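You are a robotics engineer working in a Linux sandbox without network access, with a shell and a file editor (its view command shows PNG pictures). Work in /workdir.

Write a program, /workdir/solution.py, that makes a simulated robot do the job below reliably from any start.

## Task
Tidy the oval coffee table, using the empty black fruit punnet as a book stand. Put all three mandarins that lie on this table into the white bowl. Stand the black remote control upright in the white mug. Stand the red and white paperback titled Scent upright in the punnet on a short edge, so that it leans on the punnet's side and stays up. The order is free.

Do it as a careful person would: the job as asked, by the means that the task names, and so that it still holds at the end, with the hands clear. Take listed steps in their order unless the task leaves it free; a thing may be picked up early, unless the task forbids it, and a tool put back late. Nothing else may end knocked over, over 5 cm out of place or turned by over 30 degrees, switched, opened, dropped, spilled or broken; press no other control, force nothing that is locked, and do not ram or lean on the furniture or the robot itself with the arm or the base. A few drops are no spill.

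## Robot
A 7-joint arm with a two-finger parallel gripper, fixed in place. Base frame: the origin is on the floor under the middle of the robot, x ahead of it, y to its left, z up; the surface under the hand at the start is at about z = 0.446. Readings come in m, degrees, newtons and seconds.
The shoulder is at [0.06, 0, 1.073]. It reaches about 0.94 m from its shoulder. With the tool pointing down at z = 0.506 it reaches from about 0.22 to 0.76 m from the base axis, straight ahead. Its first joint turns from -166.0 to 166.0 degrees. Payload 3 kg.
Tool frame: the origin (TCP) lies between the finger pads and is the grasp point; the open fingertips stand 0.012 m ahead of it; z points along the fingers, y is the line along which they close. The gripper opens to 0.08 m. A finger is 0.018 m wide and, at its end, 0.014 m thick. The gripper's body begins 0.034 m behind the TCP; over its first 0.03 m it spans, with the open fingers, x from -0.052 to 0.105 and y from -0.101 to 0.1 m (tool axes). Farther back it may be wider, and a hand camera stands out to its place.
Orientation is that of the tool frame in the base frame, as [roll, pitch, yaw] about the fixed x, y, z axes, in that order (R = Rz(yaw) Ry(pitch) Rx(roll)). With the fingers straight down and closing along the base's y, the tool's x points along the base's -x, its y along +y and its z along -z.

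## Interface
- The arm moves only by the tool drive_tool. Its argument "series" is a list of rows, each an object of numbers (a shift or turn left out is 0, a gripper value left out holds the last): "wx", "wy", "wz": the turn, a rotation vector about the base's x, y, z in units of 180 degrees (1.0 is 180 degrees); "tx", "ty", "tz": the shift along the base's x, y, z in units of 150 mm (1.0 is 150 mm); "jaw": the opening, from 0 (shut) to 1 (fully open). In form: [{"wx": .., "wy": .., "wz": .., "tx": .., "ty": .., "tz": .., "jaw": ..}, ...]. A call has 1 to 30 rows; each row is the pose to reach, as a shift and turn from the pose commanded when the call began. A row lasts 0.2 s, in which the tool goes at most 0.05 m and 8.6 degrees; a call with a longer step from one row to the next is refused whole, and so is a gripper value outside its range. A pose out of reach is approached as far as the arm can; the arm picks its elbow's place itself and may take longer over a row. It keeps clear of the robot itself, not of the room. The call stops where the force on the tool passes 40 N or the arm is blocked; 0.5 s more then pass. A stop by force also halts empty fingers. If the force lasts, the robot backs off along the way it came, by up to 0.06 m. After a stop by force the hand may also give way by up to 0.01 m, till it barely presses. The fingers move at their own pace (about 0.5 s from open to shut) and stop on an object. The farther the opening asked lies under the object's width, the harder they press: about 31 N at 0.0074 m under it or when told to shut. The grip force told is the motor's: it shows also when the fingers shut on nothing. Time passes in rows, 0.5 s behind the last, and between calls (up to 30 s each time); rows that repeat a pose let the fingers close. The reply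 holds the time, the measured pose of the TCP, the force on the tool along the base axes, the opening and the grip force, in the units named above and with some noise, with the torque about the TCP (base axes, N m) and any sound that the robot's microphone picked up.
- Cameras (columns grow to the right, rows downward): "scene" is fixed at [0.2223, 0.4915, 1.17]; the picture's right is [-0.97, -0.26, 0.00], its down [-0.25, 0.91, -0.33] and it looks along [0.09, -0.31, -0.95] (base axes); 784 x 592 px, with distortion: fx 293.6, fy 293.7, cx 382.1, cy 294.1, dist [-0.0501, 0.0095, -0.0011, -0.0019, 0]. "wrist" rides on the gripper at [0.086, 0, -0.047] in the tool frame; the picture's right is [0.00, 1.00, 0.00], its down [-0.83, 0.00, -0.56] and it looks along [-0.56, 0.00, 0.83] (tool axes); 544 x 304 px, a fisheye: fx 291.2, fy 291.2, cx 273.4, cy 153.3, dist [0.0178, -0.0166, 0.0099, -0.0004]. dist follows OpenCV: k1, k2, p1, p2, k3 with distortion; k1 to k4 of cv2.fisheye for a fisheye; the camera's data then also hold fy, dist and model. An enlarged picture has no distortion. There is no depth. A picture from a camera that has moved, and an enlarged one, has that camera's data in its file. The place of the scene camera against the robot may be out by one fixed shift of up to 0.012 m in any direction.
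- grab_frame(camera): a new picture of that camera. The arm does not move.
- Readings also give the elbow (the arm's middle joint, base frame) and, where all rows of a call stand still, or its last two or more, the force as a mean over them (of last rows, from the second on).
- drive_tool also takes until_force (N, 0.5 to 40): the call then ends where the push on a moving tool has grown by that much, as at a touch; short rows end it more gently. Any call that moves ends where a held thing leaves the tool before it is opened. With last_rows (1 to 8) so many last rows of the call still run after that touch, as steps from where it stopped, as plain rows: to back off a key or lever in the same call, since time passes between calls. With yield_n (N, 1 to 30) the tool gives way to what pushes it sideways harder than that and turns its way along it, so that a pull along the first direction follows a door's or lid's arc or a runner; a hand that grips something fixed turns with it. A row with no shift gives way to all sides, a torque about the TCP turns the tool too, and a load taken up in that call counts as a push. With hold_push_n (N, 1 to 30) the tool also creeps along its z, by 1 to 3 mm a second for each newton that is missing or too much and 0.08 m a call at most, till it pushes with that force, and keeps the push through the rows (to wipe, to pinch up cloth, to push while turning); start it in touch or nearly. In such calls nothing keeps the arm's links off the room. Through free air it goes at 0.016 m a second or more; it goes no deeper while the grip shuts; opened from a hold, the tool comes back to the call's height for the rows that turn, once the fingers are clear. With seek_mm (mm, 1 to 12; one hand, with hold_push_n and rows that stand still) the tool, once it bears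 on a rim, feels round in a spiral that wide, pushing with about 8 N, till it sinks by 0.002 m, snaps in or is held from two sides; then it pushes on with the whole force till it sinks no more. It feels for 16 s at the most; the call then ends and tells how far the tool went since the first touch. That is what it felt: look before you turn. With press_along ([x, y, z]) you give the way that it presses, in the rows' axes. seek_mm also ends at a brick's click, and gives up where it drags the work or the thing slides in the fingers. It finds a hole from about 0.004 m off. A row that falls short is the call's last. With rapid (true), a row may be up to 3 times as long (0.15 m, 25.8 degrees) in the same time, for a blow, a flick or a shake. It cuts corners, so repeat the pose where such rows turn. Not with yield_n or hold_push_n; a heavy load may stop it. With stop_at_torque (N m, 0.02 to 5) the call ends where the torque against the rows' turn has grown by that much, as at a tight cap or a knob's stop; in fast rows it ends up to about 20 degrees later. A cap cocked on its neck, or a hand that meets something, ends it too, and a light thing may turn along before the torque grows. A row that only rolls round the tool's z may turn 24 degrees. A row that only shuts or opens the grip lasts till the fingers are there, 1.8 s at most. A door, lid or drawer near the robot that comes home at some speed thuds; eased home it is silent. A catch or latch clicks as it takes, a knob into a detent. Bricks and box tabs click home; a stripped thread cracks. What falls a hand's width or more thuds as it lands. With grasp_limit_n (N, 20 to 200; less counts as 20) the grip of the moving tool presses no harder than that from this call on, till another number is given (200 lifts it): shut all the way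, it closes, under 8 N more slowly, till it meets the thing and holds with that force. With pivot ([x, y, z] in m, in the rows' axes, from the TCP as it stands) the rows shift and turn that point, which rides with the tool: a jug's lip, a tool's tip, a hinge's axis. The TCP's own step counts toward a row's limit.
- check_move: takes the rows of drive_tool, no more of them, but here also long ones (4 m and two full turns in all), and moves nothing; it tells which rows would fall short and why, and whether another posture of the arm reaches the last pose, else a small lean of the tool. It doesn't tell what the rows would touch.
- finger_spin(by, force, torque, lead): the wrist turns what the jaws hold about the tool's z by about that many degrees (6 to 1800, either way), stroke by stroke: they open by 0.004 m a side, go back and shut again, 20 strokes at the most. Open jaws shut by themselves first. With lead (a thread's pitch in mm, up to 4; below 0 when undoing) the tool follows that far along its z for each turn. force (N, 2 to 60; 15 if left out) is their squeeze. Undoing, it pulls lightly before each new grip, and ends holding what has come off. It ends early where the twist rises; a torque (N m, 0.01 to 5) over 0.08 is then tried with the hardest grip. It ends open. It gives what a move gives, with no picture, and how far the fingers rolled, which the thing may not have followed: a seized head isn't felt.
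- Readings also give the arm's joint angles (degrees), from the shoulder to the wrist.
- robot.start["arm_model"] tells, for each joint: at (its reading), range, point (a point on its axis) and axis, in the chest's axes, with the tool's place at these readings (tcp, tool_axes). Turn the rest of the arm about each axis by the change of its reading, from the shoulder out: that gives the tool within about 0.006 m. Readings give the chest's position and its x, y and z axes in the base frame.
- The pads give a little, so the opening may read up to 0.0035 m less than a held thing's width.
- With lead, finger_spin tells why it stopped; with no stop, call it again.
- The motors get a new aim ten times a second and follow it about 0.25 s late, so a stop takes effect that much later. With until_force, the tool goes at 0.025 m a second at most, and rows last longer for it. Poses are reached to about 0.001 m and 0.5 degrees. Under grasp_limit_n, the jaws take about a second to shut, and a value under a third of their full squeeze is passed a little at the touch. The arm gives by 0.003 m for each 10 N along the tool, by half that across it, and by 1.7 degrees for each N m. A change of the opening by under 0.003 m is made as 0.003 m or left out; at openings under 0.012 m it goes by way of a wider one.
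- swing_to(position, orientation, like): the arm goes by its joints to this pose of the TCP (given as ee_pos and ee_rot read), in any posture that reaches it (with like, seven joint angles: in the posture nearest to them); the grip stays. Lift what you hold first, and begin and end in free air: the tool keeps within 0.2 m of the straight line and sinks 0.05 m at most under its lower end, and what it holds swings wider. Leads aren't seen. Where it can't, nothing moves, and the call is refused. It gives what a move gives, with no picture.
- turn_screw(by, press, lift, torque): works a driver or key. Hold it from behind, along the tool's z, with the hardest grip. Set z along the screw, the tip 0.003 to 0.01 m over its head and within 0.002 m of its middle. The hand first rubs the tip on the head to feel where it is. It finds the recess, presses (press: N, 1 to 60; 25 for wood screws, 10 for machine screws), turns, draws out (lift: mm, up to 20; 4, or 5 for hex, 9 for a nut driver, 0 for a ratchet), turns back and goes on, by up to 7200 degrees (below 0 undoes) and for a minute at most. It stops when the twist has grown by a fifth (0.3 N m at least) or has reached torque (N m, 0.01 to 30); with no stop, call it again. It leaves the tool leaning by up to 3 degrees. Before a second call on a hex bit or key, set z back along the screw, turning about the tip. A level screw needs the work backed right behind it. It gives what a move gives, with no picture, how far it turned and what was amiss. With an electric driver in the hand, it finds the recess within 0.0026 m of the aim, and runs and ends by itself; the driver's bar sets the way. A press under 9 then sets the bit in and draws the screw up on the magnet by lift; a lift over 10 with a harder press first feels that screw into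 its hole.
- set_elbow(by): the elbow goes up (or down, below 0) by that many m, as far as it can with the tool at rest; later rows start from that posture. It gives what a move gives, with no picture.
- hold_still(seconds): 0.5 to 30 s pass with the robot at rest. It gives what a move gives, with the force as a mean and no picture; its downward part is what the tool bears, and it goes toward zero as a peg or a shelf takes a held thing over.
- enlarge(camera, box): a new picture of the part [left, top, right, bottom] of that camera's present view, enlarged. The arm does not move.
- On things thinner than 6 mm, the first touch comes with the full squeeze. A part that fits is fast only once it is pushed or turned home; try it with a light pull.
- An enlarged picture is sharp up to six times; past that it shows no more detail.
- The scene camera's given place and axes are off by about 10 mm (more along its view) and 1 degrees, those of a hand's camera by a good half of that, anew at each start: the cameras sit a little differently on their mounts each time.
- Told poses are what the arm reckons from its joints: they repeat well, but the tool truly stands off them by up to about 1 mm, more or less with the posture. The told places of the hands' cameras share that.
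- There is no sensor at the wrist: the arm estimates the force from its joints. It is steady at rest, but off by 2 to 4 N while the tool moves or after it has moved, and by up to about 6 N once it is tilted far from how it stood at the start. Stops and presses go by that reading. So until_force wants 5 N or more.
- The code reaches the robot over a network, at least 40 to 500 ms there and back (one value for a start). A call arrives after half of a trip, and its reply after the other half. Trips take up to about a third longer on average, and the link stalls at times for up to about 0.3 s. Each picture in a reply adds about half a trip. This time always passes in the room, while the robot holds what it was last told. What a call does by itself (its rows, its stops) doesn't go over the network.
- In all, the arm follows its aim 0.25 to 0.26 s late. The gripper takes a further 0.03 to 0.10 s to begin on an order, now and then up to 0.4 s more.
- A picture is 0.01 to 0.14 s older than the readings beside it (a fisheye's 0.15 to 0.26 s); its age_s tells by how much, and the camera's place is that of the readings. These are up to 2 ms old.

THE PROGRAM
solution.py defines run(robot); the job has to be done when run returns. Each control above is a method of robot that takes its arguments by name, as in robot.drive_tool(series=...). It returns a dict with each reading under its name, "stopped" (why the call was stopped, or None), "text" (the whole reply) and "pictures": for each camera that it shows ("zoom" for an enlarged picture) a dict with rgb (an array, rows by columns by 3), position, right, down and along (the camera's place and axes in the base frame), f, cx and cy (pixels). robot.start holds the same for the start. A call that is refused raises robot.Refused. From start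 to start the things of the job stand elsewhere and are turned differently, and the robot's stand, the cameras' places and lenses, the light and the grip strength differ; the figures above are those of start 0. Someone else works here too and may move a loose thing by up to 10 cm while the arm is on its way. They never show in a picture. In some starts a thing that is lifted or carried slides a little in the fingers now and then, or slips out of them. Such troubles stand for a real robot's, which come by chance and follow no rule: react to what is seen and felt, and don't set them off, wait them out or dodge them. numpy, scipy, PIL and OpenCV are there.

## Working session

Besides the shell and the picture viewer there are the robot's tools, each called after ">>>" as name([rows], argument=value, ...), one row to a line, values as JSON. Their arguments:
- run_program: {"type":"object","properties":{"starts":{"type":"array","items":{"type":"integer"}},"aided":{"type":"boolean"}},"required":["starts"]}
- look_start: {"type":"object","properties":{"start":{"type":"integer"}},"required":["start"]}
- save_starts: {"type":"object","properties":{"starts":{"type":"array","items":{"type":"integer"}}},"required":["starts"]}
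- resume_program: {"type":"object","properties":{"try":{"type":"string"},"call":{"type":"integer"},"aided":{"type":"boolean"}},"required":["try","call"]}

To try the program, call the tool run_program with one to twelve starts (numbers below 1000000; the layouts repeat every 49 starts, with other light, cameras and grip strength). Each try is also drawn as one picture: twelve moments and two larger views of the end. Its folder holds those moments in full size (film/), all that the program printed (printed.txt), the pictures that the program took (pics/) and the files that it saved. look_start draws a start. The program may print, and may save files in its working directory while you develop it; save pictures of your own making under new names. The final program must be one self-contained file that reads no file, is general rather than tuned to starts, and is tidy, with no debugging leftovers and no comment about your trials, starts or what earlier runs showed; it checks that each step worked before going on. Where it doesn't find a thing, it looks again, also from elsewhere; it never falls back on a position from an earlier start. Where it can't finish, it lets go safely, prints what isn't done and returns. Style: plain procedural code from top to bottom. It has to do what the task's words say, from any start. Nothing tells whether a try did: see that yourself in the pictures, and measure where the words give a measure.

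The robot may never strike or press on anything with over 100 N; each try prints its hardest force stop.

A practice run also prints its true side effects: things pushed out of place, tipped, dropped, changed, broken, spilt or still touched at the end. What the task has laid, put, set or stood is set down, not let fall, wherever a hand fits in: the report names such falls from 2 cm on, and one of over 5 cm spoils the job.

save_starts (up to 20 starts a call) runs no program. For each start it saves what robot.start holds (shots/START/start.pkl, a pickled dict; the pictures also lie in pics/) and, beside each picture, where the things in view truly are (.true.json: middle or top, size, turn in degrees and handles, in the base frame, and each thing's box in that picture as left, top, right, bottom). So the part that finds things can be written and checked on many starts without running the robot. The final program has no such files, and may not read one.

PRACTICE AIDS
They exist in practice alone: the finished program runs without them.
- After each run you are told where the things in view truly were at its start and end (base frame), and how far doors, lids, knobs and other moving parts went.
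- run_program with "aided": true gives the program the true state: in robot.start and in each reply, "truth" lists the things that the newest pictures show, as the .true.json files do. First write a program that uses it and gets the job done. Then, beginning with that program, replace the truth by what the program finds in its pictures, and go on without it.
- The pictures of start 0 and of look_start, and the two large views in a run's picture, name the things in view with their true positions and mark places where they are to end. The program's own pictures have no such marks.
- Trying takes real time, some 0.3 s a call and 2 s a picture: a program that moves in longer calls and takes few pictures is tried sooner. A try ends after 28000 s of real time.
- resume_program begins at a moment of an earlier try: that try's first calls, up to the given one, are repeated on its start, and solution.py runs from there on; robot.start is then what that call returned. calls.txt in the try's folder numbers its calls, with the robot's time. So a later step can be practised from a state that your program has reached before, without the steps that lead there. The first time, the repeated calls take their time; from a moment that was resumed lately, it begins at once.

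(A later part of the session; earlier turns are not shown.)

```bash
cd /workdir && sed -n '106,137p;199,213p;220,234p' runs/045_start2232/calls.txt | paste - - - ; python -m pyflakes solution.py 2>/dev/null; grep -n -E "open\(|truth|pickle|imwrite|\.save\(" solution.py; cmp solution.py runs/045_start2232/solution.py && echo same-as-tested
```

```text
106 208.7 s grab_frame	107 214.7 s swing_to	108 216.9 s swing_to
109 218.3 s hold_still	110 218.6 s grab_frame	111 220.5 s drive_tool
112 222.3 s drive_tool	113 225.4 s drive_tool	114 227.2 s drive_tool
115 229.4 s swing_to	116 231.7 s swing_to	117 233.0 s hold_still
118 233.3 s grab_frame	119 235.8 s swing_to	120 237.2 s hold_still
121 237.5 s grab_frame	122 239.3 s swing_to	123 240.6 s hold_still
124 240.9 s grab_frame	125 246.6 s drive_tool	126 248.6 s swing_to
127 250.7 s swing_to	128 252.0 s hold_still	129 252.3 s grab_frame
130 254.2 s drive_tool	131 256.7 s drive_tool	132 258.5 s drive_tool
133 260.7 s drive_tool	134 262.3 s drive_tool	135 264.2 s swing_to
136 265.9 s swing_to	137 267.6 s swing_to	199 372.6 s grab_frame
200 377.1 s drive_tool	201 379.4 s swing_to	202 381.9 s swing_to
203 383.2 s hold_still	204 383.5 s grab_frame	205 385.6 s drive_tool
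206 387.8 s drive_tool	207 389.2 s drive_tool	208 390.9 s drive_tool
209 392.5 s drive_tool	210 394.5 s swing_to	211 396.4 s swing_to
212 398.4 s swing_to	213 399.7 s hold_still	220 407.8 s grab_frame
221 412.9 s drive_tool	222 415.2 s swing_to	223 417.4 s swing_to
224 418.8 s hold_still	225 419.1 s grab_frame	226 420.9 s drive_tool
227 423.2 s drive_tool	228 424.6 s drive_tool	229 426.4 s drive_tool
230 428.9 s swing_to	231 431.1 s swing_to	232 433.6 s swing_to
233 434.9 s swing_to	234 436.3 s hold_still	
same-as-tested
```

```bash
cd /workdir && sed -n '1049,1122p;1188,1233p;1507,1538p' solution.py; md5sum solution.py
```

```text
def ease_to(job, *poses):
    """A slow move that ends if the hand meets something. The joints' friction can feign one touch, but not two."""
    return all(any(drive(job, [pose], 0.025, until_force=force) for force in (GUARD, TOUCH)) for pose in poses)


def feel_down(job, pose, reach):
    """Go down from just over the pose till the hand or its load bears on something. False if it doesn't."""
    return ease_to(job, raised(pose, 0.004)) and not drive(job, [raised(pose, -reach)], 0.004, until_force=TOUCH)


def leave(job, *poses):
    """Move away from what was handled: slowly, but briskly to the last pose."""
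    if drive(job, poses[:-1], 0.04):
        drive(job, poses[-1:])


def withdraw(job, opening, by=0.07):
    """Open the fingers and draw them back."""
    set_jaws(job, opening)
    leave(job, backed(job["aim"], 0.03), backed(job["aim"], by))


def holds(job, width):
    """Whether something of that width is between the shut fingers."""
    return abs(job["opening"] - width) < 0.3 * width


def take(job, poses, width, force):
    """Go along these poses and shut the fingers. If the thing isn't in them then, let go and come back."""
    opening = job["opening"]
    if drive(job, poses[:-1]) and ease_to(job, poses[-1]):
        set_jaws(job, 0, force)
        if holds(job, width):
            return True
        job["missed"].append(poses[-1])
    withdraw(job, opening)
    return False


def lower_into(job, name, ways, held, width, load, reach, but=()):
    """Lower the load into this vessel, anew if the vessel doesn't show round it. Gives the plan if it got down."""
    places = []
    while len(places) < 3 and holds(job, width):
        plan = close_in(job, name, ways, held, width + 0.007, load, but)
        if not plan or not holds(job, width) or not drive(job, plan["poses"][:1]):
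            return None
        hover, over, down = plan["poses"][:3]
        unmoved = any(np.linalg.norm(job["things"][name][0] - place) < 0.025 for place in places)
        places.append(job["things"][name][0])
        if ease_to(job, over):
            feel_down(job, down, reach)
        is_down = job["pose"][0][2] < down[0][2] + 0.013 + reach
        if holds(job, width) and is_down and (unmoved or still_there(job, name, load)):
            return plan
        drive(job, [pose for pose in (over, hover) if pose[0][2] > job["aim"][0][2]], 0.05)
        if unmoved:
            return None
    return None


def put_back(job, plan, grasp, width, load):
    """Lay what the hand still holds where it was taken, along the plan's way from its pose number `grasp` on."""
    if not holds(job, width):
        return
    if travel(job, plan["joints"][-1], obstacles(job), load):
        if drive(job, plan["poses"][:grasp:-1], 0.08):
            ease_to(job, raised(plan["poses"][grasp], 0.002))
        drive(job, plan.get("way out", []), 0.04)
    else:
        ease_to(job, raised(job["aim"], plan["poses"][grasp][0][2] - job["aim"][0][2]))
    withdraw(job, max(width + 0.03, job["opening"]))


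# ---------------------------------------------------------------- mandarins and bowl
def mandarin_to_bowl(job, name):
    """Step: set a mandarin into the bowl."""
    load = np.array([(0, 0, 0.004, MANDARIN)])
    inside = placed_mandarins(job)
    if not choose(job, bowl_ways(job, "bowl", None), hand_balls(0.05), obstacles(job, "bowl", name, *inside)):
        return
    pick = close_in(job, name, mandarin_ways, None, 0.066)
    if not pick or not take(job, pick["poses"][:3], 2 * MANDARIN, GENTLE):
        return
    del job["things"][name]
    lifted = drive(job, pick["poses"][3:], 0.08)
    plan = lifted and lower_into(job, "bowl", bowl_ways, None, 2 * MANDARIN, load, 0.0, inside)
    if plan:
        set_jaws(job, job["opening"] + 0.008)
        leave(job, plan["poses"][1], plan["poses"][0])
    else:
        put_back(job, pick, 2, 2 * MANDARIN, load)


def hook_ways(job, name, _):
    """Ways to roll a mandarin nearer with the far one of the wide open fingers."""
    place = job["things"][name][0]
    ways = []
    for skew, tilt, side, behind in product((0, -15, 15, -30, 30), (12, 16, 20, 24), (-1, 1), (25, 35, 45, 60, 75)):
        out, angle = outward(job, place) + np.radians(skew), np.radians(behind)
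        axes = tool_axes(out + side * np.pi / 2, np.radians(tilt), out)
        edge = place + UP * (MANDARIN - 0.001) + (unit(out) * np.sin(angle) + UP * np.cos(angle)) * (MANDARIN + 0.002)
        hook = edge - axes[:, 1] * np.sign(axes[:, 1] @ unit(out)) * WIDEST / 2 - axes[:, 2] * 0.012, axes
        room = lowest_tip(hook, WIDEST) - place[2] - 0.003
        end = hook[0] - unit(out) * 0.05 - UP * min(room, 0.012), axes
        path = np.array([place + UP * MANDARIN - unit(out) * back for back in (0.02, 0.04, 0.06)])
        if room > 0 and gaps(path, MANDARIN, obstacles(job, name)) > 0.004:
            poses = [backed(hook, 0.11), raised(hook, 0.025), hook, end, raised(end, 0.07)]
            ways.append((abs(skew) / 30 - behind / 15, poses, (skew, tilt, side, behind)))
    return ways


def hook_mandarin(job, name):
    """Step: roll a mandarin that lies too far for a grasp into reach."""
    plan = close_in(job, name, hook_ways, None, WIDEST)
    if plan:
        if drive(job, plan["poses"][:2]):
            ease_to(job, plan["poses"][2])
            drive(job, plan["poses"][3:4], 0.025, until_force=2 * GUARD)
        drive(job, [raised(job["aim"], 0.07)], 0.08)

def pick_remote(job, target, ways, *details):
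    """Take up the remote in a grip that suits these ways to the target. None if it was only turned, or not got."""
    grips, job["droop"] = [], 0.0
    for end, pitch in product((1, -1), (42, 48, 55, 63, 72, 80)):
        balls = hand_balls(0.06, flat_balls("remote", remote_grip(end, pitch)))
        plan = choose(job, ways(job, target, (end, pitch, *details)), balls, obstacles(job, target, "remote"), 0.007)
        if plan:
            grips.append((plan["cost"], end, pitch))
    liked = [grip for grip in grips if grip[1] > 0 or target != "mug"]      # best with its keys' end up
    if liked and not choose(job, remote_ways(job, "remote", liked), hand_balls(0.066), obstacles(job, "remote")):
        last_reply = job["reply"]
        turn_remote(job, sorted(liked)[:2])
        if job["reply"] is not last_reply:
            return None
        liked = grips
    pick = close_in(job, "remote", remote_ways, liked, 0.066)
    if not pick or not take(job, pick["poses"][:3], REMOTE_WIDTH, FIRM):
        return None
    del job["things"]["remote"]
    drive(job, pick["poses"][3:], 0.06)
    return dict(pick, load=flat_balls("remote", remote_grip(*pick["note"])))


def remote_to_mug(job, _):
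    """Step: stand the remote in the mug, or first turn it for that."""
    pick = pick_remote(job, "mug", mug_ways)
    if pick and lower_into(job, "mug", mug_ways, pick["note"], REMOTE_WIDTH, pick["load"], 0.008):
        job["things"]["upright remote"] = job["things"]["mug"]
        withdraw(job, 0.064, 0.09)
    elif pick:
        put_back(job, pick, 2, REMOTE_WIDTH, pick["load"])

29aa18565347225fb07f3ff0872840f7  solution.py
```

```bash
cd /workdir && sed -n '933,950p;1449,1462p' solution.py; sed -n '/^def set_jaws/,/^def /p' solution.py
```

```text
def overviews(job, table, spots):
    """The views from these viewpoints over the table, beginning at the nearer end."""
    away, views = table["yaw"] + np.pi / 2, []
    here = (job["pose"][0] - table["place"]) @ unit(table["yaw"])
    for along, across, swivel, lean in min(spots, spots[::-1], key=lambda order: abs(order[0][0] - here)):
        target = table["place"] + unit(table["yaw"]) * along + unit(away) * across
        axes = tool_axes(away + np.radians(swivel))
        poses = [(abs(more) / 8 - 10 * far, viewpoint(job, target, far, away, np.radians(lean + more), axes))
                 for more in (0, 8, 16, -8) for far in (0.69, 0.62)]
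        views += look_from(job, poses)
    return views


def survey(job, views=None):
    """Find all things anew, from further viewpoints for as long as one is missing."""
    before, found, taken = job["things"], {}, []
    if job["opening"] < WIDEST - 0.002:
        set_jaws(job, WIDEST)
def turn_remote(job, grips):
    """Slide and turn the remote till it lies right for one of these grips."""
    place, yaw = job["things"]["remote"]
    spots = [place] + [place + unit(angle) * far for far in (0.04, 0.08, 0.13, 0.19) for angle in ROUND[::16]]
    goals = []
    for goal in product([spot for spot in spots if beyond_edge(job["table"], spot) < -0.07], yaw + ROUND[::8]):
        costs = [path[0] for path in slide_paths(job, "remote", goal)]
        if costs:
            goals.append((min(costs), goal, goal))
    plan = close_in_to_slide(job, "remote", goals, slide_ways, remote_ways, grips, WIDEST)
    if plan and take(job, plan["poses"][:3], REMOTE_WIDTH, GENTLE):
        drive(job, [raised(pose, 0.001) for pose in plan["poses"][2:]], 0.06)
        withdraw(job, 0.06)

def set_jaws(job, opening, force=None):
    """Open or shut the fingers with the tool at rest."""
    limit = dict(grasp_limit_n=force) if force else {}
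    row = dict(jaw=float(np.clip(opening / WIDEST, 0, 1)))
    note_reply(job, job["robot"].drive_tool(series=[row, row], **limit), job["aim"])


def posture_gap(job, joints, balls, blocks):
```

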